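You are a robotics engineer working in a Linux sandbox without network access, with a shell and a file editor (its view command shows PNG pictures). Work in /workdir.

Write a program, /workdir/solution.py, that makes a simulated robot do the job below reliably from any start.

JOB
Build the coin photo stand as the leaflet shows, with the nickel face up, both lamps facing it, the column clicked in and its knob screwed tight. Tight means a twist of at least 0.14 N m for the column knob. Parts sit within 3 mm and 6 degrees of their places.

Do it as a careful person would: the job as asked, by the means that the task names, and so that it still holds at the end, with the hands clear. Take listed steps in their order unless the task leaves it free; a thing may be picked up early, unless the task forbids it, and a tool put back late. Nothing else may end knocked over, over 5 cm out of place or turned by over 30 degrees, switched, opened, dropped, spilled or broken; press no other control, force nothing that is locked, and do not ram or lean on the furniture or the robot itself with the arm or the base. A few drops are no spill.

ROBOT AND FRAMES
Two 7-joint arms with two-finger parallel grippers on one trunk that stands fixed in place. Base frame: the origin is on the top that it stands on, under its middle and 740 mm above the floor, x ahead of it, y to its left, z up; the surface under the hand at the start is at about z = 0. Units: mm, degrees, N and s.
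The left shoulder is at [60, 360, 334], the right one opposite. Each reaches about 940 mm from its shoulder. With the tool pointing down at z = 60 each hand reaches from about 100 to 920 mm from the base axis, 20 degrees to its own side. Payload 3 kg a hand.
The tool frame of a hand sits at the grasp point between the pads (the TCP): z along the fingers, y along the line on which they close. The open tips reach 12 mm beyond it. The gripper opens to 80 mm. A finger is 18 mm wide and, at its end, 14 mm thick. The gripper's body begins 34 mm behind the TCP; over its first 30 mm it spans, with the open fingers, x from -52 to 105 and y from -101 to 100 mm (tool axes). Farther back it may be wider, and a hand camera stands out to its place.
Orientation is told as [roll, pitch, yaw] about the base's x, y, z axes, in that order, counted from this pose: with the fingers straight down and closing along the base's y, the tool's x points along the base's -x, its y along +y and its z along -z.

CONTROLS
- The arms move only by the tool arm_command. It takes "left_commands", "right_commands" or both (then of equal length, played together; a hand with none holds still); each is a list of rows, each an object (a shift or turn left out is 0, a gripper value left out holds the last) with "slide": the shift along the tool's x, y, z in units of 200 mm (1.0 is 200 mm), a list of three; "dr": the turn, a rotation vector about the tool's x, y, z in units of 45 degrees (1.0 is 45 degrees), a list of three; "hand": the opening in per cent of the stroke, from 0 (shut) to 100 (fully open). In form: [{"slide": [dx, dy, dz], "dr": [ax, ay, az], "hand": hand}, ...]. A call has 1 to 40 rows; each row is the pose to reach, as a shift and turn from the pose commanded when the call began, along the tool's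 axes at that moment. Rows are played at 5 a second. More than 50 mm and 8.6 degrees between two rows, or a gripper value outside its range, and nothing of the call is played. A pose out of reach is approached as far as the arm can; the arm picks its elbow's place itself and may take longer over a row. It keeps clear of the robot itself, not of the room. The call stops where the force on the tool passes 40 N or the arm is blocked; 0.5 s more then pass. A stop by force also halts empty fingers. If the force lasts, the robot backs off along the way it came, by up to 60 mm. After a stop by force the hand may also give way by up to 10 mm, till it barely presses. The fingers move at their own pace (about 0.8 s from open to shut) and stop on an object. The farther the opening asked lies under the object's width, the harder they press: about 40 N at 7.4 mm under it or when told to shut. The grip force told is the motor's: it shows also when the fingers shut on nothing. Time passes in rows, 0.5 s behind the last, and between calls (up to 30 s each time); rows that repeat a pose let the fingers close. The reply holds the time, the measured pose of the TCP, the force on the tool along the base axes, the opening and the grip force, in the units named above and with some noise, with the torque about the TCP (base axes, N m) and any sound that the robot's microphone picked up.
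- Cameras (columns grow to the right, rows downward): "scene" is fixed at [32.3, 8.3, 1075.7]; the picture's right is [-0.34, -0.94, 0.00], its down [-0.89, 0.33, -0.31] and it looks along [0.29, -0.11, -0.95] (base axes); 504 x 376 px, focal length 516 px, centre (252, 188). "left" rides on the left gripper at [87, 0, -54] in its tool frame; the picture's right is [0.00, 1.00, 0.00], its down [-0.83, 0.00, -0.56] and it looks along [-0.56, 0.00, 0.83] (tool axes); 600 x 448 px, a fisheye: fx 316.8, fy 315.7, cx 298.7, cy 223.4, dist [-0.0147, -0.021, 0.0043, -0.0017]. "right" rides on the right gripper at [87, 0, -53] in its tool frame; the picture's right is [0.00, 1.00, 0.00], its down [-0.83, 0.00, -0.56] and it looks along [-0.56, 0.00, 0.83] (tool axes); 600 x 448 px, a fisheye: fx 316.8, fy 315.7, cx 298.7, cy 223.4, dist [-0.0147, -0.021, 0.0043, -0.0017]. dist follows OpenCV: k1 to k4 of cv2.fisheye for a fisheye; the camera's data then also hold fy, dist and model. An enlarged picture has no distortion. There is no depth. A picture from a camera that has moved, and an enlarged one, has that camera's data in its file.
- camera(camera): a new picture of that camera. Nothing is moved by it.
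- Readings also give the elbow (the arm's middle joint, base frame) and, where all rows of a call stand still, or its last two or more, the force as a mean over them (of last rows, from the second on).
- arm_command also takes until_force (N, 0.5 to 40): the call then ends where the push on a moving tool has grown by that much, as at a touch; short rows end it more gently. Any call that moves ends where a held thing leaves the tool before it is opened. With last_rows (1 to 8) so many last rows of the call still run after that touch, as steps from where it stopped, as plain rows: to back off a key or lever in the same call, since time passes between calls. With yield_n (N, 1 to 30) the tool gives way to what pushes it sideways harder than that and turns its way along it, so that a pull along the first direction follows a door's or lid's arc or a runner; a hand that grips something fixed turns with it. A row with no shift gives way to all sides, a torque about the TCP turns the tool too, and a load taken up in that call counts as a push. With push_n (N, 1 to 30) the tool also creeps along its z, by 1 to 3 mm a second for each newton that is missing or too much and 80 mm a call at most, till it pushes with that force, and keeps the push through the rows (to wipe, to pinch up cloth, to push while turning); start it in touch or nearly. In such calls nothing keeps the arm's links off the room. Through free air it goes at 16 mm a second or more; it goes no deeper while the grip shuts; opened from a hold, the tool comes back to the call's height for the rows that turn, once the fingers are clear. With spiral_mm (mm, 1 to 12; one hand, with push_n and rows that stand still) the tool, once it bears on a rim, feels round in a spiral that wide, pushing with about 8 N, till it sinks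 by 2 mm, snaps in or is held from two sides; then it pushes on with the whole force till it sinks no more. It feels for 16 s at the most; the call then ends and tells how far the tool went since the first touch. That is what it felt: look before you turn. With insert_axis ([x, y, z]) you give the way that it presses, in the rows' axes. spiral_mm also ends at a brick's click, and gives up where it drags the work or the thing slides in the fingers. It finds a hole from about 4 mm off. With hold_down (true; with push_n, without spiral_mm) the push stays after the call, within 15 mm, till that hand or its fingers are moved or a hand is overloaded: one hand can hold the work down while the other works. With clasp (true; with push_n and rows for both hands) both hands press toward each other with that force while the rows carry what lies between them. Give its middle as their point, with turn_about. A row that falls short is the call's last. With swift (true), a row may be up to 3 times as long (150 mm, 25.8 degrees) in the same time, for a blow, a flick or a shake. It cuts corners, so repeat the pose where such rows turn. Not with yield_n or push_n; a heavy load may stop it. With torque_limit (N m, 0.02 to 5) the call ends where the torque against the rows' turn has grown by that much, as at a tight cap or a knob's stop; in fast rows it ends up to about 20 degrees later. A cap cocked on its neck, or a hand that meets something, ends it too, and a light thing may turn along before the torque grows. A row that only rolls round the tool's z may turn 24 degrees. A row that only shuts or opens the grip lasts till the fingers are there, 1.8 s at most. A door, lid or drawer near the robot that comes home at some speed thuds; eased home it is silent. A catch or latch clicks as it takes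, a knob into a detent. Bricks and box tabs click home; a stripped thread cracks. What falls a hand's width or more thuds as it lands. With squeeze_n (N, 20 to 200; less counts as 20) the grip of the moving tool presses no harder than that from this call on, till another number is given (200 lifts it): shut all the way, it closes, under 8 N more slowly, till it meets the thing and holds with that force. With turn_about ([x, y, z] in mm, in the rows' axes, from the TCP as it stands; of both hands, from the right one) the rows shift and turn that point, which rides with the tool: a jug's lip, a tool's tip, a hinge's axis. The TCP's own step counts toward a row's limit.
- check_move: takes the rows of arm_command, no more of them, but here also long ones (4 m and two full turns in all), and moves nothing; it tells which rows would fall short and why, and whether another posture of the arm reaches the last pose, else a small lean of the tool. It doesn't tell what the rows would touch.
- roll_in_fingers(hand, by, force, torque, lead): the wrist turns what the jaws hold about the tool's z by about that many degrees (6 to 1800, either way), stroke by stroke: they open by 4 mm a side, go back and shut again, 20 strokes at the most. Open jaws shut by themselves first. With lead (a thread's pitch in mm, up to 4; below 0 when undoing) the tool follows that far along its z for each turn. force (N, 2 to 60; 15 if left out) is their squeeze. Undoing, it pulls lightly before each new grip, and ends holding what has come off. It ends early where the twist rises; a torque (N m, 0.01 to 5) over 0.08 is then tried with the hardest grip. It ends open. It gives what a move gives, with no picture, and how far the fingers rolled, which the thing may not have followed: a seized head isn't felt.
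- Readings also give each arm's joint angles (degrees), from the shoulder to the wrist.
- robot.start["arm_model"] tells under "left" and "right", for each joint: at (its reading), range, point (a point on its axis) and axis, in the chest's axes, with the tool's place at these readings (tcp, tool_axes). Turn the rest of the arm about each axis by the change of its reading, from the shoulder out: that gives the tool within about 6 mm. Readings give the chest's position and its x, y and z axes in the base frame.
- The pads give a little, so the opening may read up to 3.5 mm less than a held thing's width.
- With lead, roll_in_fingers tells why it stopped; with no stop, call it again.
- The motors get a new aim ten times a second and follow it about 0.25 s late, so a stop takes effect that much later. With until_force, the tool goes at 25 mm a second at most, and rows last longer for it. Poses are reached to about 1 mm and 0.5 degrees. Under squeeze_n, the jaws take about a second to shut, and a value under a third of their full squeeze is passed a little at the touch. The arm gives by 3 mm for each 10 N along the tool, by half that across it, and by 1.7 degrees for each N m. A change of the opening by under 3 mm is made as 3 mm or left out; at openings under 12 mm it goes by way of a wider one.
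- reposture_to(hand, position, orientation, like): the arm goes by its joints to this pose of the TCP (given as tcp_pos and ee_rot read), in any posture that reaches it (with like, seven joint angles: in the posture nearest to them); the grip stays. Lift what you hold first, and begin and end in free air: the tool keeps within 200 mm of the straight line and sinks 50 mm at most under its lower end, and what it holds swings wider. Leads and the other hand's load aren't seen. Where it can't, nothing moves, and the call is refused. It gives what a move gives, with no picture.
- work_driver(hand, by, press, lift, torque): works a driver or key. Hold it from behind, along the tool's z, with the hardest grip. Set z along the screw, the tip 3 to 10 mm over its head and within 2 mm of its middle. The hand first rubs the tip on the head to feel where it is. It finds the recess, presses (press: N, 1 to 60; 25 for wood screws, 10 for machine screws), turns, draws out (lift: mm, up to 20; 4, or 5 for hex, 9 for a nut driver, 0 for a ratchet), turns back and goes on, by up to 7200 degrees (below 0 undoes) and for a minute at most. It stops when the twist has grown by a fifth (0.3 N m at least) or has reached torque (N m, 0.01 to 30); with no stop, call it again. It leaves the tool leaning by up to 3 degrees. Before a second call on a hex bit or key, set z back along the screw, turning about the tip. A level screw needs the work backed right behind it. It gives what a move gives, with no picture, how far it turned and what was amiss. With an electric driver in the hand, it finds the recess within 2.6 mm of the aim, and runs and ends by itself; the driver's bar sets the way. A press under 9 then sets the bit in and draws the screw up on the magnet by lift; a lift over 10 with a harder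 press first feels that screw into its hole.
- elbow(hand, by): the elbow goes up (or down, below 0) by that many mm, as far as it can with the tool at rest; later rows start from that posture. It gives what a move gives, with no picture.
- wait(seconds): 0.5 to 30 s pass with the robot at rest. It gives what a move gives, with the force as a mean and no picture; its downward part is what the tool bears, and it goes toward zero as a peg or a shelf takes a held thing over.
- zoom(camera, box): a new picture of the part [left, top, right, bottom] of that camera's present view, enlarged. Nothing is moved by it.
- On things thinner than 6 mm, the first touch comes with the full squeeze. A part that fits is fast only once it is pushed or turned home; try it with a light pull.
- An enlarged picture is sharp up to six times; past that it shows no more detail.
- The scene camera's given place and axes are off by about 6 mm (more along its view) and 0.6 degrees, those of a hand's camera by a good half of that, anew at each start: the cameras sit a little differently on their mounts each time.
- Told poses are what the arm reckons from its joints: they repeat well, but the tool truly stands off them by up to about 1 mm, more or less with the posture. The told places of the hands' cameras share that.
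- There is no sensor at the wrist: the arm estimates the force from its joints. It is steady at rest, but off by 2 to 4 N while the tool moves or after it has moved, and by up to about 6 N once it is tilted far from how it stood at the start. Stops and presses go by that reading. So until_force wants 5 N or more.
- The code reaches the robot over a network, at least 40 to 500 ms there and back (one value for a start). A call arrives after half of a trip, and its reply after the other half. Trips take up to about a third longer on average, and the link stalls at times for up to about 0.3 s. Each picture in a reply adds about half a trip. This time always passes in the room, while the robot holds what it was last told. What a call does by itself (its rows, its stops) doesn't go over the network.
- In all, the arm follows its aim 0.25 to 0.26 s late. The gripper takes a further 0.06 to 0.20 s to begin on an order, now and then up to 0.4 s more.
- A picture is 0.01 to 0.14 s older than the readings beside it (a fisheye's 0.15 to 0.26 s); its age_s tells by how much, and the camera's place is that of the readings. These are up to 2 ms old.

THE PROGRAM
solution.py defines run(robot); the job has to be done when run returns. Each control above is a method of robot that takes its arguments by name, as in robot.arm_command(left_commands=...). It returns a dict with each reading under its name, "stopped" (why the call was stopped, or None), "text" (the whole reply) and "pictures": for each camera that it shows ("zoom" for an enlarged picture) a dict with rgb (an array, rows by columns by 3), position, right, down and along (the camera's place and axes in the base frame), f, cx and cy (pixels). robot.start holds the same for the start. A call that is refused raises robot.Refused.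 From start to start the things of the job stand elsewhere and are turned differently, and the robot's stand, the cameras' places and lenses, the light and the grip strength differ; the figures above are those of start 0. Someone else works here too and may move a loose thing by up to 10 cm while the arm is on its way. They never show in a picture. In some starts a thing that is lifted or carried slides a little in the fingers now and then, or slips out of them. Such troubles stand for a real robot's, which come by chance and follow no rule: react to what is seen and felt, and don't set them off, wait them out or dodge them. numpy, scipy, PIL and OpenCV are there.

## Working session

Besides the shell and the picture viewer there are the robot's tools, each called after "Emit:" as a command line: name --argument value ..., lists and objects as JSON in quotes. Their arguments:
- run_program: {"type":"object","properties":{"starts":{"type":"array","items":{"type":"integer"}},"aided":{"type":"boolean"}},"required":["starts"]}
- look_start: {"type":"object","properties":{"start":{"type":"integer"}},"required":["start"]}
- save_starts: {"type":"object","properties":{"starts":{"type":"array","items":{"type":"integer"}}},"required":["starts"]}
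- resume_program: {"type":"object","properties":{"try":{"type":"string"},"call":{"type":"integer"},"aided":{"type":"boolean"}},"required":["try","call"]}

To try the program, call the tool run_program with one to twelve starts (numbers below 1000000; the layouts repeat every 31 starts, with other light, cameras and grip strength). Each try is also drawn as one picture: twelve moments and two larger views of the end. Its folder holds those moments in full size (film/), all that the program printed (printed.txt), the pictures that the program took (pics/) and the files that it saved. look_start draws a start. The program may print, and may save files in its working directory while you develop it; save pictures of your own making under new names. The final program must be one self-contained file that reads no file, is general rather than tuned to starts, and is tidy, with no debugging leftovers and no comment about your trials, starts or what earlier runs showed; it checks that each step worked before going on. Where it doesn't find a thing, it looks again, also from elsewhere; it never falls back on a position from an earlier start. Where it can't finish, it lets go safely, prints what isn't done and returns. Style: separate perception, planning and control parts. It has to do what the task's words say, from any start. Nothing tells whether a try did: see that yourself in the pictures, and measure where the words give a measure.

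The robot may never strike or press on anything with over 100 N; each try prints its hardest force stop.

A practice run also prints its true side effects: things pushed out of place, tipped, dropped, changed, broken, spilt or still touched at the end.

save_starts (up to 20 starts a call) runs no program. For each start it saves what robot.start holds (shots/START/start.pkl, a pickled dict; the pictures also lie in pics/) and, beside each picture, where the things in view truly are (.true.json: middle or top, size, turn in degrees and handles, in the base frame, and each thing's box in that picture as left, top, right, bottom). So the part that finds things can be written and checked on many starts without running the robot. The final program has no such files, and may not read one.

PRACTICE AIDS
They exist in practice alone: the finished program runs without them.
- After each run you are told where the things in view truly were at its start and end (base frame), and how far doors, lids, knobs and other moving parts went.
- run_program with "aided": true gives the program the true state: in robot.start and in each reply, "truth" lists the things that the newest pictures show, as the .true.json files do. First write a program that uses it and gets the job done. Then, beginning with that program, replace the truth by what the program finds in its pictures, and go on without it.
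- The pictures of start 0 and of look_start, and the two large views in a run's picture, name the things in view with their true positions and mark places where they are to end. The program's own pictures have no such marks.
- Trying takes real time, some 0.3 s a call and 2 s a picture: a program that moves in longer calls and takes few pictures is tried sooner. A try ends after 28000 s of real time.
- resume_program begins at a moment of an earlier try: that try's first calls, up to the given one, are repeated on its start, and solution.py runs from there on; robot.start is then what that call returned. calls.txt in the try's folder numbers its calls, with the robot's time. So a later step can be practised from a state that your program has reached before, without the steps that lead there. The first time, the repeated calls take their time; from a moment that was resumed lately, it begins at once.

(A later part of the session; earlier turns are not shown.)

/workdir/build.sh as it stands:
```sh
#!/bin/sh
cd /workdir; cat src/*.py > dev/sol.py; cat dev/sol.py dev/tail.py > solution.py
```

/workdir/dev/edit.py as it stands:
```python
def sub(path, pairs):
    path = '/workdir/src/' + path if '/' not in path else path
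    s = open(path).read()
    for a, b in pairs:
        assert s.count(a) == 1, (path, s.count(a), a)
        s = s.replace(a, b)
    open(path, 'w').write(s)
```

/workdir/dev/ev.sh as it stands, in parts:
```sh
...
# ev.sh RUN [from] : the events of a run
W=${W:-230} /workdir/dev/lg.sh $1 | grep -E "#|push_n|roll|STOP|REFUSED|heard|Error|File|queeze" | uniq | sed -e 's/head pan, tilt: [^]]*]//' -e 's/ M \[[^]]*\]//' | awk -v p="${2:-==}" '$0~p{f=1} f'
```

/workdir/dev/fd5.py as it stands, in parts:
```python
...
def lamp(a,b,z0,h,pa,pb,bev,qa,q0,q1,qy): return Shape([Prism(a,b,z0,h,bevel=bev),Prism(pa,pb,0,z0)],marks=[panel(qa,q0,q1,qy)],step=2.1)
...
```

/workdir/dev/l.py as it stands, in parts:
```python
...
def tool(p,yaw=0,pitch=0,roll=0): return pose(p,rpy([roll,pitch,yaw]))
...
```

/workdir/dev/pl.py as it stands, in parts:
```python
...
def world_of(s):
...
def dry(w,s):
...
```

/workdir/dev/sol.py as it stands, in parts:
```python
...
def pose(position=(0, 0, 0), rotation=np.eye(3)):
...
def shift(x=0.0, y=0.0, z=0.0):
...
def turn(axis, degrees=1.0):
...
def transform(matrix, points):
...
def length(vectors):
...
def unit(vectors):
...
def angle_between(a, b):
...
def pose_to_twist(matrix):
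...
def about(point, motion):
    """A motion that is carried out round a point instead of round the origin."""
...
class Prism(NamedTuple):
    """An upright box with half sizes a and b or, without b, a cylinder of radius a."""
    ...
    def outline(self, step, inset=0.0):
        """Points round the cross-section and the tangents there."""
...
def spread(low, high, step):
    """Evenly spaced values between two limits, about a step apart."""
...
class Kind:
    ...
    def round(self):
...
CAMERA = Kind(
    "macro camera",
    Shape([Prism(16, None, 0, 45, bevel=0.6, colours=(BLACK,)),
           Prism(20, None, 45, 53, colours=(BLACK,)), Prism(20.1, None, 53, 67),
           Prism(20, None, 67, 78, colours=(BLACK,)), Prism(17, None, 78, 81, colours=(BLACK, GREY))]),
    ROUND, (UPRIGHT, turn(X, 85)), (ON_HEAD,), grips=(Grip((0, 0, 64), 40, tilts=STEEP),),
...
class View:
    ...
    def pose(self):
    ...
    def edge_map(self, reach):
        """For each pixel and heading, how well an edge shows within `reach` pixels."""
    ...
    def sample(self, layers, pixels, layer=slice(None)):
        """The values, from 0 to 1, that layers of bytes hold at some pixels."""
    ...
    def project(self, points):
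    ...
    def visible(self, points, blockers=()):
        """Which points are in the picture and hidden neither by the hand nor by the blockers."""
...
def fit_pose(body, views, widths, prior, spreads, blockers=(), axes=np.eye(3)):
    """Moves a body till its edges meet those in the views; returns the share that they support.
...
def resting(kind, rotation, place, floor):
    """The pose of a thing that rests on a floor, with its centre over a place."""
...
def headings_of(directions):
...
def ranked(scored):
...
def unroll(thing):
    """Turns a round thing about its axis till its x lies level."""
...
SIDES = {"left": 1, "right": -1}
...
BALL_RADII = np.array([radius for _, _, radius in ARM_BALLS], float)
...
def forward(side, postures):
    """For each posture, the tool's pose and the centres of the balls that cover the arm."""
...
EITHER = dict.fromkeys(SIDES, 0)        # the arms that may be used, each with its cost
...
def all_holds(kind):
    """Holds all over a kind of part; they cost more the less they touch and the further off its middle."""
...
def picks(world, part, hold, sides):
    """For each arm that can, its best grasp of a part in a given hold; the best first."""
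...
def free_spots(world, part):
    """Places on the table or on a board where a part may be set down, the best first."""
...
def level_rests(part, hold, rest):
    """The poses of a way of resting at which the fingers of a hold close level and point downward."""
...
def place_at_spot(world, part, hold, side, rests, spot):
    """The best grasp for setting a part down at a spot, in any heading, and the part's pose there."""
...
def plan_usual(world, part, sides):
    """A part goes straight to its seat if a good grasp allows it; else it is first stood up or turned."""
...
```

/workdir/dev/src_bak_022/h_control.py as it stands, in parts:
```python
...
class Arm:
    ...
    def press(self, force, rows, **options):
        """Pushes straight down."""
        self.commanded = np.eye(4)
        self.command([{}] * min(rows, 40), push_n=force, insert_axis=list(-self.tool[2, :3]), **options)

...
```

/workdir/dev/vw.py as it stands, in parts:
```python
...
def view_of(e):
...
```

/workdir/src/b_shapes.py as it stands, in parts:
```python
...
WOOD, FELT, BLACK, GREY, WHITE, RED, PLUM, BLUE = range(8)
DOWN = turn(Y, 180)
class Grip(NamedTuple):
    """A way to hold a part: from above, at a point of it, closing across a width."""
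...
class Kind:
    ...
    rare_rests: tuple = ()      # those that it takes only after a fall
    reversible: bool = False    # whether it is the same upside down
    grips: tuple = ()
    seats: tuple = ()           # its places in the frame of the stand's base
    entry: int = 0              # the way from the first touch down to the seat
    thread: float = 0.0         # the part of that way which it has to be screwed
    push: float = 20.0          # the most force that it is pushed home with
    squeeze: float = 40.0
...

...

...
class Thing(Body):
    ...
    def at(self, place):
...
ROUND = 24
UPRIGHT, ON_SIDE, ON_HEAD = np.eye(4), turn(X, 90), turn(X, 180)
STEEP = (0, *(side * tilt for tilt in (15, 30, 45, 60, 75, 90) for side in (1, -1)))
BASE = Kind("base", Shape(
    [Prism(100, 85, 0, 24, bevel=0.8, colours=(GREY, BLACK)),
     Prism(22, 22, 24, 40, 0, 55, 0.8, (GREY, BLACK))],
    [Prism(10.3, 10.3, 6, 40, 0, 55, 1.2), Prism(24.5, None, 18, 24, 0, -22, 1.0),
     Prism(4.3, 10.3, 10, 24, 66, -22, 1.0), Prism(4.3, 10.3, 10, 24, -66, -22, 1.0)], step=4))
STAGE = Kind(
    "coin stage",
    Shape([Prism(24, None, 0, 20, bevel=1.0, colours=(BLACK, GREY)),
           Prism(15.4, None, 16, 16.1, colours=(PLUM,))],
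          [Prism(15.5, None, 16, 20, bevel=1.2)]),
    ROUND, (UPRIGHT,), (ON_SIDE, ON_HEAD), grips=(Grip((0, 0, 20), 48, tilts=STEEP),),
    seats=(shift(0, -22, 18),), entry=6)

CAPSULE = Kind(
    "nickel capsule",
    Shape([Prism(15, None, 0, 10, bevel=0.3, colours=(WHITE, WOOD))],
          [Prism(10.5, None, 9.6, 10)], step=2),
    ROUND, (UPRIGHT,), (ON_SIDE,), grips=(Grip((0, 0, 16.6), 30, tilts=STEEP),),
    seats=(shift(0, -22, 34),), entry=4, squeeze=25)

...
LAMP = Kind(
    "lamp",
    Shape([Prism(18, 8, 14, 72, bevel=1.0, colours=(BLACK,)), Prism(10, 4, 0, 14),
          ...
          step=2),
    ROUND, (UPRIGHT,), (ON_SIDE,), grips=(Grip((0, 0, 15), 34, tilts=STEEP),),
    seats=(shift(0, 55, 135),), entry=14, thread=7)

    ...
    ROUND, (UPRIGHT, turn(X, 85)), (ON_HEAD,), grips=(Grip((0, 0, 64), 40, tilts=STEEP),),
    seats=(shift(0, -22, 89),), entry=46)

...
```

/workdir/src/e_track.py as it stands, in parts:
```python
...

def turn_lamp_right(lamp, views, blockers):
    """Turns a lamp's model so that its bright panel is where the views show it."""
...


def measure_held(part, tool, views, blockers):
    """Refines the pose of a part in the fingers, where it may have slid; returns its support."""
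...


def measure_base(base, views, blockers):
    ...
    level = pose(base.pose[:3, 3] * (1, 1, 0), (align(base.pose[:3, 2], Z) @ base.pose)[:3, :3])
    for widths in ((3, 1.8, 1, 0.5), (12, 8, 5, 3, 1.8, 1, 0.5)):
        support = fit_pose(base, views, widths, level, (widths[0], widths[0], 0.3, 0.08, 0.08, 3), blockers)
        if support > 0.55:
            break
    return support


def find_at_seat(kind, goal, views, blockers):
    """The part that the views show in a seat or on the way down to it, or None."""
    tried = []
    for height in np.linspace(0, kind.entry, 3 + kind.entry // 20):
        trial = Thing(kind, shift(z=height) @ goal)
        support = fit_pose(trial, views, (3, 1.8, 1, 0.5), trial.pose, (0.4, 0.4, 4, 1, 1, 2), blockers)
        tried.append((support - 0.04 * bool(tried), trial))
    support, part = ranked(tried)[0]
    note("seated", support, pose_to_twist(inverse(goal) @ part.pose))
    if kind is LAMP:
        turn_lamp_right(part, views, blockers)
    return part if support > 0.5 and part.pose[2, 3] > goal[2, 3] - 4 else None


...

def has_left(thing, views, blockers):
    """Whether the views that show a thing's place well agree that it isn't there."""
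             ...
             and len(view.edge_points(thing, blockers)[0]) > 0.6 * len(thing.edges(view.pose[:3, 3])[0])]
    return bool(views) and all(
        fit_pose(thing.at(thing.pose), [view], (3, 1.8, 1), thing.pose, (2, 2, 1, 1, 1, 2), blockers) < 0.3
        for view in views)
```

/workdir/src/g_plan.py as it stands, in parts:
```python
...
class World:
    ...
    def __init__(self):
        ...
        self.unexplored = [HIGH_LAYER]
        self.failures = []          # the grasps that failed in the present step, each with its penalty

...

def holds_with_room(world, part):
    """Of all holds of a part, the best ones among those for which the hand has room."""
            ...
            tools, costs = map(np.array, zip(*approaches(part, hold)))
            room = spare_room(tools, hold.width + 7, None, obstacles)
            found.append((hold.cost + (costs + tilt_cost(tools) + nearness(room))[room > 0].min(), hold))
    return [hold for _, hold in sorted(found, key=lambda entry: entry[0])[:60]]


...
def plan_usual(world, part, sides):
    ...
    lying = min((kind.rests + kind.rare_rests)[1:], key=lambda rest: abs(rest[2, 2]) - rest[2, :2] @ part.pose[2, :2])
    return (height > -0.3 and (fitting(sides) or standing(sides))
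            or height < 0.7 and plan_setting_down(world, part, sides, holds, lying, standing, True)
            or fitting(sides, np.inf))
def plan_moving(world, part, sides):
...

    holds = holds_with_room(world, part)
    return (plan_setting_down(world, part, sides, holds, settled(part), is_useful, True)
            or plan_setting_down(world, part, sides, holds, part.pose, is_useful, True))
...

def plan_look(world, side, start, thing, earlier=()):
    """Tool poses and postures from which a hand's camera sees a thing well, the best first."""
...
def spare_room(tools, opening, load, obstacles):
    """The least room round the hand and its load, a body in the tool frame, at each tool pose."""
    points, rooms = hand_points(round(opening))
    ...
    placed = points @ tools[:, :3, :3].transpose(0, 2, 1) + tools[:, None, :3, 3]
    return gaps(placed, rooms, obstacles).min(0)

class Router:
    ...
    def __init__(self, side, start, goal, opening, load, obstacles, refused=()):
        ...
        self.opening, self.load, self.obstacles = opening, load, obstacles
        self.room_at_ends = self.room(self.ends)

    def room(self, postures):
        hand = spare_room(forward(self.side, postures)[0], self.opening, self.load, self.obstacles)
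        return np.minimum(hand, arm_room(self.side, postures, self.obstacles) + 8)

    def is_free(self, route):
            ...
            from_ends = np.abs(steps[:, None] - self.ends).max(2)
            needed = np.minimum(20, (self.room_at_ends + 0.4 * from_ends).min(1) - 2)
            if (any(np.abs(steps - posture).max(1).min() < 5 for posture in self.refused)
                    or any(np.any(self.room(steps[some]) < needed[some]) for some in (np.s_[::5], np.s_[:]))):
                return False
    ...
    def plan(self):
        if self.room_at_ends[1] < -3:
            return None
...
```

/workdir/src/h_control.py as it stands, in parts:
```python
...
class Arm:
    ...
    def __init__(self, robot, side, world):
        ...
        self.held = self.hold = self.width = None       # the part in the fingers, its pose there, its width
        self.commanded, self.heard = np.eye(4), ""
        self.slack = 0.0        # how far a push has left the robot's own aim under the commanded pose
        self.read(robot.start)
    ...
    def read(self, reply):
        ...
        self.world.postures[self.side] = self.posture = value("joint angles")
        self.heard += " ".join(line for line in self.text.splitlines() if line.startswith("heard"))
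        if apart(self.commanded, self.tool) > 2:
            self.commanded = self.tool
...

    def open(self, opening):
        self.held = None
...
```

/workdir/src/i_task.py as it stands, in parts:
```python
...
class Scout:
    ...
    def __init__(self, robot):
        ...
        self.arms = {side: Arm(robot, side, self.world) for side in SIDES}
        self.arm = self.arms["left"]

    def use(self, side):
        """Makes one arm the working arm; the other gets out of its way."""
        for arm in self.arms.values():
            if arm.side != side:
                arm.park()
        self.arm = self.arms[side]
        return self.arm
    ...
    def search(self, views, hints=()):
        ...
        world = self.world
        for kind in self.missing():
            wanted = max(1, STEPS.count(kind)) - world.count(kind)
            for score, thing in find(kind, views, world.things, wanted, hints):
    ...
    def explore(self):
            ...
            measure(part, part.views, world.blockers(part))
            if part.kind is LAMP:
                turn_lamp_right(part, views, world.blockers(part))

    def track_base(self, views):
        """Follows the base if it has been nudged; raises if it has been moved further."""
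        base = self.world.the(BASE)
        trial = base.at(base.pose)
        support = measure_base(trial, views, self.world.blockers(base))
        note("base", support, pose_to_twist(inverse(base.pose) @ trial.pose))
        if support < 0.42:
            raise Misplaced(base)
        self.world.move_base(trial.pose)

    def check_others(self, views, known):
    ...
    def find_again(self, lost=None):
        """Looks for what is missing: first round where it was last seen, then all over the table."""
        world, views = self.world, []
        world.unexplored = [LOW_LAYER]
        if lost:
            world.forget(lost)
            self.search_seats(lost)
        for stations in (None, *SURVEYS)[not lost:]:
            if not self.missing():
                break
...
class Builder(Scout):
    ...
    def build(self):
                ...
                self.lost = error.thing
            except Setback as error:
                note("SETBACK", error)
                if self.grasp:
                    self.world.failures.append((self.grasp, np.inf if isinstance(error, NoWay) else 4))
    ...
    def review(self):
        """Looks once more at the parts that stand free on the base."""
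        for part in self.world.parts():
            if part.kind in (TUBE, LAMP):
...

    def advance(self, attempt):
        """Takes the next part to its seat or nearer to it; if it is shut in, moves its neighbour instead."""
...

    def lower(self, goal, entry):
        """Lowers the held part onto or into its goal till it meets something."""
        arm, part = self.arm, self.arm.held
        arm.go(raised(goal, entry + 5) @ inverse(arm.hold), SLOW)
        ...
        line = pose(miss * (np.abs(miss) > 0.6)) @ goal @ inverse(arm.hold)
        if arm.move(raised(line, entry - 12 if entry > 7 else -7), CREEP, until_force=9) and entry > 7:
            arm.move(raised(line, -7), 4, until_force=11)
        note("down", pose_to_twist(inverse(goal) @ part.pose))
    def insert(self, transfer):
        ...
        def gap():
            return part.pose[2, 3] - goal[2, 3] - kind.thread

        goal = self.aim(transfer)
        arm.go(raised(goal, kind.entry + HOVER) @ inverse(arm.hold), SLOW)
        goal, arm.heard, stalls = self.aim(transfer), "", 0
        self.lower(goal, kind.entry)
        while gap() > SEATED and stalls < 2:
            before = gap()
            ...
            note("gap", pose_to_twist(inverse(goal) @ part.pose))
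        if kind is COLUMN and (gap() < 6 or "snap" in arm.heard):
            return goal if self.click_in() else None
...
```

```bash
cd /workdir/dev; rm -rf src_bak_023; cp -r ../src src_bak_023; cat > /tmp/e1.py <<'E'
import sys; sys.path.insert(0,'/workdir/dev')
from edit import sub
sub('b_shapes.py',[
("""    reversible: bool = False    # whether it is the same upside down
""","""    reversible: bool = False    # whether it is the same upside down
    mark: tuple = ()            # the radius of a circle that one face shows, and which: 1 upper, -1 lower
"""),
("""    push: float = 20.0 ""","""    drop: float = 0.0           # how far over a seat that bears no push it is let go
    push: float = 20.0 """),
("""    seats=(shift(0, -22, 18),), entry=6)""","""    mark=(15.5, 1), seats=(shift(0, -22, 18),), entry=6)"""),
("""    ROUND, (UPRIGHT,), (ON_SIDE,), grips=(Grip((0, 0, 16.6), 30, tilts=STEEP),),
    seats=""","""    ROUND, (UPRIGHT,), (ON_SIDE, ON_HEAD), grips=(Grip((0, 0, 16.6), 30, tilts=STEEP),),
    mark=(10.5, 1), seats="""),
("""    ROUND, (UPRIGHT,), (ON_SIDE,), grips=(Grip((0, 0, 15), 34, tilts=STEEP),),
    seats=""","""    ROUND, (UPRIGHT,), (ON_SIDE, ON_HEAD), grips=(Grip((0, 0, 15), 34, tilts=STEEP),),
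    mark=(3.3, -1), seats="""),
("seats=(shift(0, -22, 89),), entry=46)","seats=(shift(0, -22, 89),), entry=46, drop=0.8)"),
])
s=open('/workdir/src/e_track.py').read()
a=s.index('def turn_lamp_right'); b=s.index('def measure_held')
s=s[:a]+'''def panel_evidence(lamp, views, blockers):
    """Above zero if a lamp's bright panel is where its model has it, below if it is on the other side."""
    face = np.array([(x, 8.6, z) for x in spread(-12, 12, 6) for z in spread(30, 64, 6)])
    evidence = 0.0
    for side, place in ((1, lamp.pose), (-1, lamp.pose @ turn(Z, 180))):
        points = transform(place, face)
        for view in views:
            seen = view.visible(points, blockers)
            facing = unit(view.pose[:3, 3] - points.mean(0)) @ place[:3, 1]
            if view.distortion is not None and facing > 0.15 and seen.any():
                colours = view.sample(view.colours, view.project(points[seen])).mean(0)
                evidence += side * facing * seen.mean() * (1 - 2 * colours[[BLACK, FELT, PLUM]].sum())
    return evidence


def mark_evidence(part, views, blockers):
    """Above zero if a round part's marked face is where its model has it, below if it is the other one."""
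    radius, marked = part.kind.mark
    points, tangents = Prism(radius, None, 0, 0).outline(1)
    offsets = np.array([[(x, y, 0)] for x in spread(-4, 4, 0.5) for y in spread(-4, 4, 0.5)])
    evidence = 0.0
    for view in views:
        facing = unit(view.pose[:3, 3] - part.centre) @ part.pose[:3, 2]
        face = raised(np.eye(4), part.shape.high[2] * (facing > 0))
        circle = transform(part.pose @ face, points)
        if view.distortion is None and abs(facing) > 0.45 and view.visible(circle, blockers).mean() > 0.9:
            ways = view.project(circle + 0.1 * tangents @ part.pose[:3, :3].T) - view.project(circle)
            pixels = view.project(circle + offsets @ part.pose[:3, :3].T)
            shown = view.sample(view.edge_map(8), pixels, headings_of(ways)).mean(1).max()
            evidence += marked * facing * (shown - 0.58)
    return evidence


def orient(part, views, blockers):
    """Turns a part's model round if its faces show that it lies the other way."""
    if part.kind is LAMP and panel_evidence(part, views, blockers) < 0:
        part.pose = part.pose @ turn(Z, 180)
    if part.kind.mark and mark_evidence(part, views, blockers) < 0:
        note("turned over", part.kind.name)
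        part.pose = part.pose @ about(part.shape.centre, ON_HEAD)


'''.replace("raised(np.eye(4), part.shape.high[2] * (facing > 0))","shift(z=part.shape.high[2] * (facing > 0))")+s[b:]
open('/workdir/src/e_track.py','w').write(s)
sub('e_track.py',[
("""    for widths in ((3, 1.8, 1, 0.5), (12, 8, 5, 3, 1.8, 1, 0.5)):
        support = fit_pose(base, views, widths, level, (widths[0], widths[0], 0.3, 0.08, 0.08, 3), blockers)
        if support > 0.55:
            break
    return support
""","""    tried = []
    for widths in ((3, 1.8, 1, 0.5), (12, 8, 5, 3, 1.8, 1, 0.5)):
        trial = base.at(base.pose)
        support = fit_pose(trial, views, widths, level, (widths[0], widths[0], 0.3, 0.08, 0.08, 3), blockers)
        tried.append((support - 0.08 * bool(tried), trial.pose))
    support, base.pose = ranked(tried)[0]
    return support
"""),
("""    if kind is LAMP:
        turn_lamp_right(part, views, blockers)
    return part if""","""    orient(part, views, blockers)
    return part if"""),
('''def has_left(thing, views, blockers):''','''def support_in_place(thing, views, blockers):
    """The share of a thing's edges that the views support at the place where it is taken to be."""
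    return fit_pose(thing.at(thing.pose), views, (3, 1.8, 1), thing.pose, (2, 2, 1, 1, 1, 2), blockers)


def has_left(thing, views, blockers):'''),
("""    return bool(views) and all(
        fit_pose(thing.at(thing.pose), [view], (3, 1.8, 1), thing.pose, (2, 2, 1, 1, 1, 2), blockers) < 0.3
        for view in views)""","""    return bool(views) and all(support_in_place(thing, [view], blockers) < 0.3 for view in views)"""),
])
sub('g_plan.py',[
("""        self.failures = []  ""","""        self.clicked = False        # whether the column was last heard to click in
        self.failures = []  """),
("room = spare_room(tools, hold.width + 7, None, obstacles)","room = spare_room(tools, hold.width + 7, None, obstacles).min(0)"),
('''    """The least room round the hand and its load, a body in the tool frame, at each tool pose."""''',
 '''    """For each obstacle and tool pose, the room round the hand and its load, a body in the tool frame."""'''),
("    return gaps(placed, rooms, obstacles).min(0)","    return gaps(placed, rooms, obstacles)"),
("""        self.room_at_ends = self.room(self.ends)

    def room(self, postures):
        hand = spare_room(forward(self.side, postures)[0], self.opening, self.load, self.obstacles)
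        return np.minimum(hand, arm_room(self.side, postures, self.obstacles) + 8)
""","""        room = self.room(self.ends)
        self.room_at_ends = np.minimum(room, np.where(room < 0, NEAR, room).min(0))

    def room(self, postures):
        \"\"\"For each obstacle and posture, the room round the hand and the arm.\"\"\"
        tools, balls = forward(self.side, postures)
        return np.minimum(spare_room(tools, self.opening, self.load, self.obstacles),
                          gaps(balls, BALL_RADII, self.obstacles) + 8)
"""),
("needed = np.minimum(20, (self.room_at_ends + 0.4 * from_ends).min(1) - 2)","needed = np.minimum(20, (self.room_at_ends[:, None] + 0.4 * from_ends).min(2) - 2)"),
("np.any(self.room(steps[some]) < needed[some])","np.any(self.room(steps[some]) < needed[:, some])"),
("if self.room_at_ends[1] < -3:","if self.room_at_ends[:, 1].min() < -3:"),
("""    return (height > -0.3 and (fitting(sides) or standing(sides))
            or height < 0.7 and""","""    if height < -0.3:
        return plan_setting_down(world, part, sides, holds_with_room(world, part, 200), lying, standing, True)
    return (fitting(sides) or standing(sides)
            or height < 0.7 and"""),
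("def holds_with_room(world, part):","def holds_with_room(world, part, count):"),
("key=lambda entry: entry[0])[:60]]","key=lambda entry: entry[0])[:count]]"),
("    holds = holds_with_room(world, part)\n","    holds = holds_with_room(world, part, 60)\n"),
("def plan_look(",'''def plan_pressing(world, part):
    """The best place for shut fingers to start from if they are to press on top of a part."""
    tools = [raised(part.pose @ twin @ DOWN, part.shape.high[2] + 26) for twin in part.kind.twins]
    obstacles = {side: world.obstacles(side) for side in SIDES}
    return min((grasp for tool in tools for grasp in grasps_at(tool, 0, -20, obstacles, list(SIDES))),
               key=lambda grasp: grasp.cost, default=None)


def plan_look('''),
])
sub('h_control.py',[
("""        self.commanded, self.heard = np.eye(4), ""
""","""        self.commanded = np.eye(4)
"""),
("""        self.heard += " ".join(line for line in self.text.splitlines() if line.startswith("heard"))
""","""        sounds = " ".join(line for line in self.text.splitlines() if line.startswith("heard"))
        if "snap" in sounds or "pop" in sounds:
            self.world.clicked = sounds.rfind("snap") > sounds.rfind("pop")
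"""),
("""    def open(self, opening):""","""    def rise(self, height):
        \"\"\"Lifts the hand to a height, if it is lower and can get there.\"\"\"
        if self.tool[2, 3] < height - 5:
            with suppress(NoWay):
                self.travel(raised(self.tool, height - self.tool[2, 3]), self.posture)

    def open(self, opening):"""),
])
sub('i_task.py',[
("""            if part.kind is LAMP:
                turn_lamp_right(part, views, world.blockers(part))
""","""            orient(part, views, world.blockers(part))
"""),
('''        """Follows the base if it has been nudged; raises if it has been moved further."""
        base = self.world.the(BASE)
        trial = base.at(base.pose)
        support = measure_base(trial, views, self.world.blockers(base))
        note("base", support, pose_to_twist(inverse(base.pose) @ trial.pose))
        if support < 0.42:
            raise Misplaced(base)
        self.world.move_base(trial.pose)
''','''        """Follows the base if it has been nudged; raises if neither it nor a part on it shows at its place."""
        world, base = self.world, self.world.the(BASE)
        trial = base.at(base.pose)
        support = measure_base(trial, views, world.blockers(base))
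        note("base", support, pose_to_twist(inverse(base.pose) @ trial.pose))
        if support > 0.45:
            world.move_base(trial.pose)
        elif not any(support_in_place(part, views, world.blockers(part)) > 0.55
                     for part in world.parts() if part.seat is not None):
            raise Misplaced(base)
'''),
("""        world, views = self.world, []
        world.unexplored = [LOW_LAYER]
        if lost:
            world.forget(lost)
            self.search_seats(lost)
""","""        world, views = self.world, []
        world.forget(lost)
        self.arm.rise(240)
        world.unexplored = [LOW_LAYER]
        if lost:
            self.search_seats(lost)
"""),
("""        for kind in self.missing():
            wanted""","""        for kind in self.missing() if views else ():
            wanted"""),
("""            except Setback as error:
                note("SETBACK", error)
                if self.grasp:""","""            except (Setback, self.arm.robot.Refused) as error:
                note("SETBACK", error)
                if self.grasp:"""),
('''        """Looks once more at the parts that stand free on the base."""
''','''        """Makes sure of the column's catch and looks once more at the parts that stand free on the base."""
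        if not self.world.clicked:
            self.press_column_home()
'''),
("""    def advance(self, attempt):""",'''    def press_column_home(self):
        """Pushes the column down by its knob after its catch has come undone."""
        self.grasp = plan_pressing(self.world, self.world.the(KNOB))
        if self.grasp is None:
            raise Setback("the knob is out of reach")
        arm = self.use(self.grasp.side)
        arm.open(0)
        arm.travel(self.grasp.tool, self.grasp.posture)
        arm.move(raised(arm.tool, -20), CREEP, until_force=9)
        self.click_in()
        arm.go(raised(self.grasp.tool, 20), SLOW)
        if not self.world.clicked:
            raise Setback("the column doesn't click in")

    def advance(self, attempt):'''),
("""        if part.kind is LAMP:
            turn_lamp_right(part, part.views, self.world.blockers(part))
""","""        orient(part, part.views if part.kind is LAMP else seen, self.world.blockers(part))
"""),
('''    def lower(self, goal, entry):
        """Lowers the held part onto or into its goal till it meets something."""
''','''    def lower(self, goal, entry, end=-7):
        """Lowers the held part onto or into its goal till it meets something or is at the height `end`."""
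'''),
("entry - 12 if entry > 7 else -7), CREEP","entry - 12 if entry > 7 else end), CREEP"),
("arm.move(raised(line, -7), 4, until_force=11)","arm.move(raised(line, end), 4, until_force=11)"),
("goal[2, 3] - kind.thread\n","goal[2, 3] - kind.thread - kind.drop\n"),
("""        goal, arm.heard, stalls = self.aim(transfer), "", 0
        self.lower(goal, kind.entry)
""","""        goal, stalls = self.aim(transfer), 0
        self.lower(goal, kind.entry, kind.drop or -7)
"""),
("""(gap() < 6 or "snap" in arm.heard)""","""(gap() < 6 or self.world.clicked)"""),
("""        arm = self.arm
        for _ in range(2):
            if "snap" not in arm.heard:
                arm.press(COLUMN.push, 8)
        if "snap" not in arm.heard:
            arm.move(raised(arm.tool, -20), CREEP, until_force=FIRM)
        return "snap" in arm.heard
""","""        arm, world = self.arm, self.world
        for _ in range(2):
            if not world.clicked:
                arm.press(COLUMN.push, 8)
        if not world.clicked:
            arm.move(raised(arm.tool, -20), CREEP, until_force=FIRM)
        return world.clicked
"""),
])
E
python3 /tmp/e1.py && cd .. && ./build.sh && cd dev && export OMP_NUM_THREADS=1 && cat pl.py && cat > t13.py <<'E'
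from vw import *
for r in ['023_start0','023_start4','023_start5','023_start6','023_start11','023_start14','017_start7','017_start10','017_start12','021_start9']:
    out={STAGE:[],CAPSULE:[],KNOB:[]}
    for e in load(r):
        if e[2]!='zoom' or e[4]['gripper_width']<36: continue
        v,th=view_of(e)
        for c in th:
            if c.kind in out and length(v.project(c.centre)-v.size/2)<40 and (length(v.tool[:3,3]-c.centre)>25) and len(out[c.kind])<6:
                out[c.kind].append('%d:%.2f'%(e[0],mark_evidence(c,[v],[t.bulk for t in th if t is not c])))
    print(r,'S',*out[STAGE],'C',*out[CAPSULE],' K',*out[KNOB])
E
python3 t13.py
```

```text
from common import *
K={k.name:k for k in NAMES.values()}
def plan_route(*a): return Router(*a).plan()
def world_of(s):
    w=World(); w.unexplored=[]; w.things=[Thing(K[n],p) for n,p in pickle.load(open(f'world{s}.pkl','rb'))]
    w.wall=min(-585,w.the(CAMERA_BOARD).centre[1]-355)
    for t in w.things:
        if t.kind.seats: unroll(t)
        if is_flat(t): t.pose=settled(t)
    return w
def dry(w,s):
    out=[]; T0=time.time(); q={h:PARKED for h in SIDES}
    for k in STEPS:
        part=next(t for t in w.things if t.kind is k and t.seat is None)
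        for it in range(4):
            t0=time.time(); tr=plan_transfer(w,part,EITHER); t1=time.time()-t0
            if tr is None:
                o=in_the_way(w,part); tr=o and plan_moving(w,o,EITHER)
                if tr: out.append(f'CLEAR {o.kind.name} c{tr.cost:.0f} {time.time()-t0:.0f}s'); o.pose=settled(o.at(tr.goal)); continue
            if tr is None: out.append(f'!!{k.name} NONE {part.centre.round()} {part.pose[:3,2].round(1)} {t1:.0f}s'); part.seat=[x for x in k.seats if not any(t.seat is x for t in w.things)][0]; part.pose=w.seat_pose(part.seat); break
            h=tr.pick.side; looks=plan_look(w,h,q[h],part); fl=''
            pre=posture_near(h,pose(30*way_out(tr.pick.tool))@tr.pick.tool,tr.pick.posture)
            if not looks: fl+='!!nolook'
            else:
                r=plan_route(h,q[h],looks[0][1],80,None,w.obstacles(h)); fl+='!!' if r is None else str(len(r)-1)
                r=plan_route(h,looks[0][1],pre,tr.pick.opening,None,w.obstacles(h)); fl+='!!' if r is None else str(len(r)-1)
            a=posture_near(h,raised(tr.pick.tool,60),tr.pick.posture); b=posture_near(h,raised(tr.place.tool,(k.entry if tr.seat is not None else 0)+25),tr.place.posture)
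            r=plan_route(h,a,b,tr.hold.width,Body(k.shape,inverse(tr.hold.tool)),w.obstacles(h,part)); fl+='!!' if r is None else str(len(r)-1)
            q={x:PARKED for x in SIDES}; q[h]=posture_near(h,raised(tr.place.tool,120),tr.place.posture)
            if q[h] is None: q[h]=b
            out.append(f"{k.name.split()[-1][:4]}{'' if tr.seat is not None else '>'+str(tr.goal[:2,3].round())} {h[0]} c{tr.cost:.0f} t{angle_between(tr.pick.tool[:3,2],-Z):.0f}/{angle_between(tr.place.tool[:3,2],-Z):.0f} r{fl} {t1:.0f}+{time.time()-t0-t1:.0f}s")
            part.pose=tr.goal if tr.seat is not None else settled(part.at(tr.goal)); part.seat=tr.seat
            if tr.seat is not None: break
    print(s,'%.0fs'%(time.time()-T0),' | '.join(out),flush=True)
if __name__=='__main__':
    for s in map(int,sys.argv[1:]): dry(world_of(s),s)
023_start0 S 82:0.31 87:0.27 111:0.29 C 116:0.23 120:0.34 127:0.21 152:0.29 188:0.27  K 448:0.35 458:0.38 500:-0.09 598:-0.32 603:-0.27 705:-0.32
023_start4 S 76:0.28 81:0.25 110:0.28 248:0.00 551:0.00 C 121:0.31 126:0.27 151:0.29 185:0.31 248:0.00 551:0.32  K 462:0.37 467:0.15 527:0.00
023_start5 S 81:0.31 86:0.26 112:0.30 C 126:0.40 134:0.35 164:0.32 172:0.25 199:0.33 242:0.25  K 442:0.32 447:0.18 469:0.25 475:0.19
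023_start6 S 77:0.30 84:0.26 109:0.28 C 119:0.00 123:0.20 130:0.30 156:0.29 196:0.27  K 484:0.21
023_start11 S 80:0.31 85:0.28 109:0.30 212:0.00 C 114:0.31 119:0.25 144:0.33 179:0.33 207:0.00 212:0.00  K 400:0.39 405:0.20 430:0.39 438:0.36
023_start14 S 82:0.31 87:0.26 112:0.31 C 117:0.28 128:0.38 153:0.33 158:0.24 184:0.32 219:0.23  K 424:0.37 429:0.34
017_start7 S 80:0.29 85:0.24 111:0.31 C 116:0.29 121:0.27 148:0.32 184:0.24 210:0.00  K 422:0.42 427:0.29 455:0.27
017_start10 S 79:0.31 84:0.26 108:0.30 539:0.00 C 114:0.33 121:0.28 147:0.31 184:0.27 534:0.00 539:0.00  K 739:0.43 747:0.48 771:0.42 776:0.26 805:0.35
017_start12 S 85:0.31 90:0.27 115:0.30 C 121:0.25 128:-0.36 143:0.29 150:0.29 176:0.32 211:0.28  K 473:0.44 483:0.42 507:0.39 515:0.27 550:0.27
021_start9 S 81:0.32 86:0.28 111:0.30 C 116:0.23 120:0.22 125:0.00 149:0.19 164:0.32 169:0.30  K 588:0.40 593:0.24 621:0.28
```

```bash
cd /workdir/dev; export OMP_NUM_THREADS=1; python3 - <<'E'
from edit import sub
sub('i_task.py',[("orient(part, part.views if part.kind is LAMP else seen, ","orient(part, part.views, ")])
E
../build.sh; cat > t14.py <<'E'
from pl import *
for s in map(int,sys.argv[1:]):
    w=world_of(s)
    for t in w.things:
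        if t.kind in (STAGE,CAPSULE,KNOB,CAMERA) or t is w.the(LAMP):
            t.pose=resting(t.kind,ON_HEAD,t.centre,8 if t.pose[2,3]>6 and t.pose[2,2]>0.99 else 0)
    dry(w,s)
E
nproc; (timeout 550 python3 t14.py 0 > o1.txt 2>&1 &  timeout 550 python3 t14.py 4 > o2.txt 2>&1 & timeout 550 python3 pl.py 0 1 2 3 4 5 > pl_a.txt 2>&1 & timeout 550 python3 pl.py 6 8 9 10 12 13 > pl_b.txt 2>&1; wait); cat o1.txt o2.txt; grep -c . pl_a.txt pl_b.txt; grep -o "[^|]*!![^|]*" pl_a.txt pl_b.txt
```

```text
1
pl_a.txt:6
pl_b.txt:6
pl_a.txt: !!diffuser tube NONE [405. 165.  28.] [-0.  0.  1.] 0s 
pl_a.txt: !!spacer NONE [ 432. -261.   46.] [ 0. -0.  1.] 0s 
pl_a.txt: !!camera arm NONE [ 240. -263.   18.] [0. 0. 1.] 0s 
pl_a.txt: !!diffuser tube NONE [382. 257.  28.] [-0.  0.  1.] 0s 
pl_a.txt: !!spacer NONE [ 523. -289.   16.] [ 1. -0. -0.] 0s 
pl_a.txt: !!camera arm NONE [ 335. -171.   18.] [-0.  0.  1.] 0s 
pl_a.txt: !!diffuser tube NONE [352. 242.  28.] [-0.  0.  1.] 0s 
pl_a.txt: !!spacer NONE [ 272. -166.   46.] [ 0. -0.  1.] 0s 
pl_a.txt: !!camera arm NONE [ 326. -199.   18.] [-0. -0.  1.] 0s 
pl_a.txt: !!diffuser tube NONE [402.  49.  28.] [0. 0. 1.] 0s 
pl_a.txt: !!spacer NONE [ 321. -522.   46.] [-0. -0.  1.] 0s 
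pl_a.txt: !!camera arm NONE [ 320. -329.   18.] [ 0. -0.  1.] 0s 
pl_a.txt: !!diffuser tube NONE [350.  22.  28.] [-0. -0.  1.] 0s 
pl_a.txt: !!spacer NONE [ 264. -318.   46.] [-0. -0.  1.] 0s 
pl_a.txt: !!camera arm NONE [ 206. -337.   15.] [-0.2 -0.   1. ] 0s 
pl_a.txt: !!diffuser tube NONE [343. 260.  28.] [-0.  0.  1.] 0s 
pl_a.txt: !!spacer NONE [ 326. -134.   46.] [0. 0. 1.] 0s 
pl_a.txt: !!camera arm NONE [ 215. -140.   18.] [0. 0. 1.] 0s 
pl_b.txt: !!diffuser tube NONE [349.  85.  28.] [-0.  0.  1.] 0s 
pl_b.txt: !!spacer NONE [ 455. -280.   16.] [0.3 1.  0. ] 0s 
pl_b.txt: !!camera arm NONE [ 296. -356.   18.] [-0. -0.  1.] 0s 
pl_b.txt: !!diffuser tube NONE [356. 276.  28.] [-0.  0.  1.] 0s 
pl_b.txt: !!spacer NONE [160. -82.  38.] [-0. -0.  1.] 0s 
pl_b.txt: !!camera arm NONE [ 318. -131.   18.] [-0. -0.  1.] 0s 
pl_b.txt: !!diffuser tube NONE [363. 245.  28.] [-0.  0.  1.] 0s 
pl_b.txt: !!spacer NONE [ 500. -233.   16.] [ 1.   0.3 -0. ] 0s 
pl_b.txt: !!camera arm NONE [ 330. -191.   18.] [-0. -0.  1.] 0s 
pl_b.txt: !!diffuser tube NONE [347.  34.  28.] [-0.  0.  1.] 0s 
pl_b.txt: !!spacer NONE [ 504. -442.   16.] [ 1.  0. -0.] 0s 
pl_b.txt: !!camera arm NONE [ 321. -425.   18.] [-0. -0.  1.] 0s 
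pl_b.txt: !!diffuser tube NONE [330. 119.  28.] [-0. -0.  1.] 0s 
pl_b.txt: !!spacer NONE [ 280. -457.   16.] [0.5 0.9 0. ] 0s 
pl_b.txt: !!camera arm NONE [ 342. -306.   18.] [-0. -0.  1.] 0s 
pl_b.txt: !!diffuser tube NONE [343. 246.  28.] [0. 0. 1.] 0s 
pl_b.txt: !!spacer NONE [ 314. -324.   46.] [ 0. -0.  1.] 0s 
pl_b.txt: !!camera arm NONE [ 330. -190.   18.] [-0. -0.  1.] 0s 
```

```bash
cd /workdir/dev; export OMP_NUM_THREADS=1; python3 - <<'E'
from edit import sub
m="    mark: tuple = ()            # the radius of a circle that one face shows, and which: 1 upper, -1 lower\n"
sub('b_shapes.py',[(m,""),("    grips: tuple = ()\n","    grips: tuple = ()\n"+m)])
E
../build.sh; timeout 570 python3 t14.py 0 4 2>&1 | tail
```

```text
(no output)
```

```bash
cd /workdir/dev; export OMP_NUM_THREADS=1; cat > t15.py <<'E'
from pl import *
import cProfile,pstats
w=world_of(0)
for k in (KNOB,CAPSULE,STAGE,CAMERA,LAMP):
    t=w.the(k); old=t.pose; t.pose=resting(k,ON_HEAD,(520,-260),0)
    t0=time.time(); H=holds_with_room(w,t,200); t1=time.time()
    from collections import Counter
    tl=Counter(int(round(angle_between((t.pose@h.tool)[:3,2],-Z))) for h in H)
    print(k.name,len(all_holds(k)),len(H),'%.1fs'%(t1-t0),sorted(tl.items()),sum(bool(level_rests(t,h,ON_SIDE)) for h in H),flush=True)
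    h=[h for h in H if level_rests(t,h,ON_SIDE)][0]
    t0=time.time(); p=picks(w,t,h,EITHER); t1=time.time(); pl=place_at_spot(w,t,h,'left',level_rests(t,h,ON_SIDE),free_spots(w,t)[0]); print('  first tilt',angle_between((t.pose@h.tool)[:3,2],-Z),'picks',len(p),t1-t0,'place',pl[0] is not None,time.time()-t1,len(level_rests(t,h,ON_SIDE)))
    t.pose=old
E
timeout 300 python3 t15.py
```

```text
knob 485 71 3.9s [(0, 18), (15, 28), (30, 12), (45, 13)] 53
  first tilt 15.000000000427692 picks 1 0.09505343437194824 place False 0.0569455623626709 1
nickel capsule 496 48 3.8s [(0, 15), (15, 20), (30, 9), (45, 4)] 33
  first tilt 15.000000000427692 picks 1 0.11166000366210938 place False 0.0753321647644043 1
coin stage 362 52 3.0s [(0, 7), (15, 20), (30, 13), (45, 12)] 45
  first tilt 15.000000000427692 picks 1 0.11234712600708008 place False 0.06293487548828125 1
macro camera 232 5 2.1s [(45, 2), (60, 3)] 5
  first tilt 60.000000000066166 picks 1 0.12540411949157715 place False 0.06833457946777344 1
lamp 4212 138 3.9s [(0, 14), (15, 39), (30, 23), (45, 23), (60, 26), (75, 13)] 107
  first tilt 15.000000000427692 picks 1 0.010115385055541992 place False 0.07495903968811035 1
```

```bash
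cd /workdir/dev; export OMP_NUM_THREADS=1; cat > t15.py <<'E'
from pl import *
w=world_of(0)
for k in (KNOB,CAPSULE,STAGE,CAMERA,LAMP):
    t=w.the(k); old=t.pose; t.pose=resting(k,ON_HEAD,(520,-260),0)
    H=holds_with_room(w,t,200); spot=free_spots(w,t)[0]; side=[r for r in k.rests+k.rare_rests if abs(r[2,2])<0.2][0]
    ok=[]
    for i,h in enumerate(H):
        lr=level_rests(t,h,side)
        if lr and place_at_spot(w,t,h,'right',lr,spot)[0]: ok.append((i,round(angle_between((t.pose@h.tool)[:3,2],-Z)),round(h.cost,1),len(picks(w,t,h,EITHER))))
    print(k.name,spot,ok,flush=True)
    for hd in (0,90):
        t.pose=resting(k,turn(Z,hd)@side,(520,-260),0); unroll(t); t0=time.time()
        tr=plan_usual(w,t,EITHER); print('   from side',hd,tr and (tr.cost,angle_between(tr.pick.tool[:3,2],-Z),angle_between(tr.place.tool[:3,2],-Z),tr.seat is not None,tr.goal[2,2]),time.time()-t0,flush=True)
    t.pose=old
E
timeout 500 python3 t15.py
```

```text
knob [ 570. -280.    0.] []
   from side 0 None 1.1298856735229492
   from side 90 None 63.69505167007446
nickel capsule [ 570. -280.    0.] []
   from side 0 None 0.6361653804779053
   from side 90 None 0.5443615913391113
coin stage [ 570. -280.    0.] []
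   from side 0 None 290.66962337493896
```

```bash
cd /workdir/dev; export OMP_NUM_THREADS=1; python3 - <<'E'
from edit import sub
sub('g_plan.py',[("""    if height < -0.3:
        return plan_setting_down(world, part, sides, holds_with_room(world, part, 200), lying, standing, True)
""","""    if height < (0.3 if kind.mark else -0.3):
        return None
"""),("def holds_with_room(world, part, count):","def holds_with_room(world, part):"),
("key=lambda entry: entry[0])[:count]]","key=lambda entry: entry[0])[:60]]"),
("holds_with_room(world, part, 60)","holds_with_room(world, part)")])
E
../build.sh; timeout 570 python3 pl.py 0 1 2 3 4 5 6 8 9 10 12 13 > pl_a.txt 2>&1;  cut -d' ' -f1,2 pl_a.txt | tr '\n' ' '; grep -o "[^|]*!![^|]*" pl_a.txt
```

```text
0 36s 1 10s 2 12s 3 21s 4 25s 5 19s 6 43s 8 7s 9 46s 10 23s 12 16s 13 15s 
```

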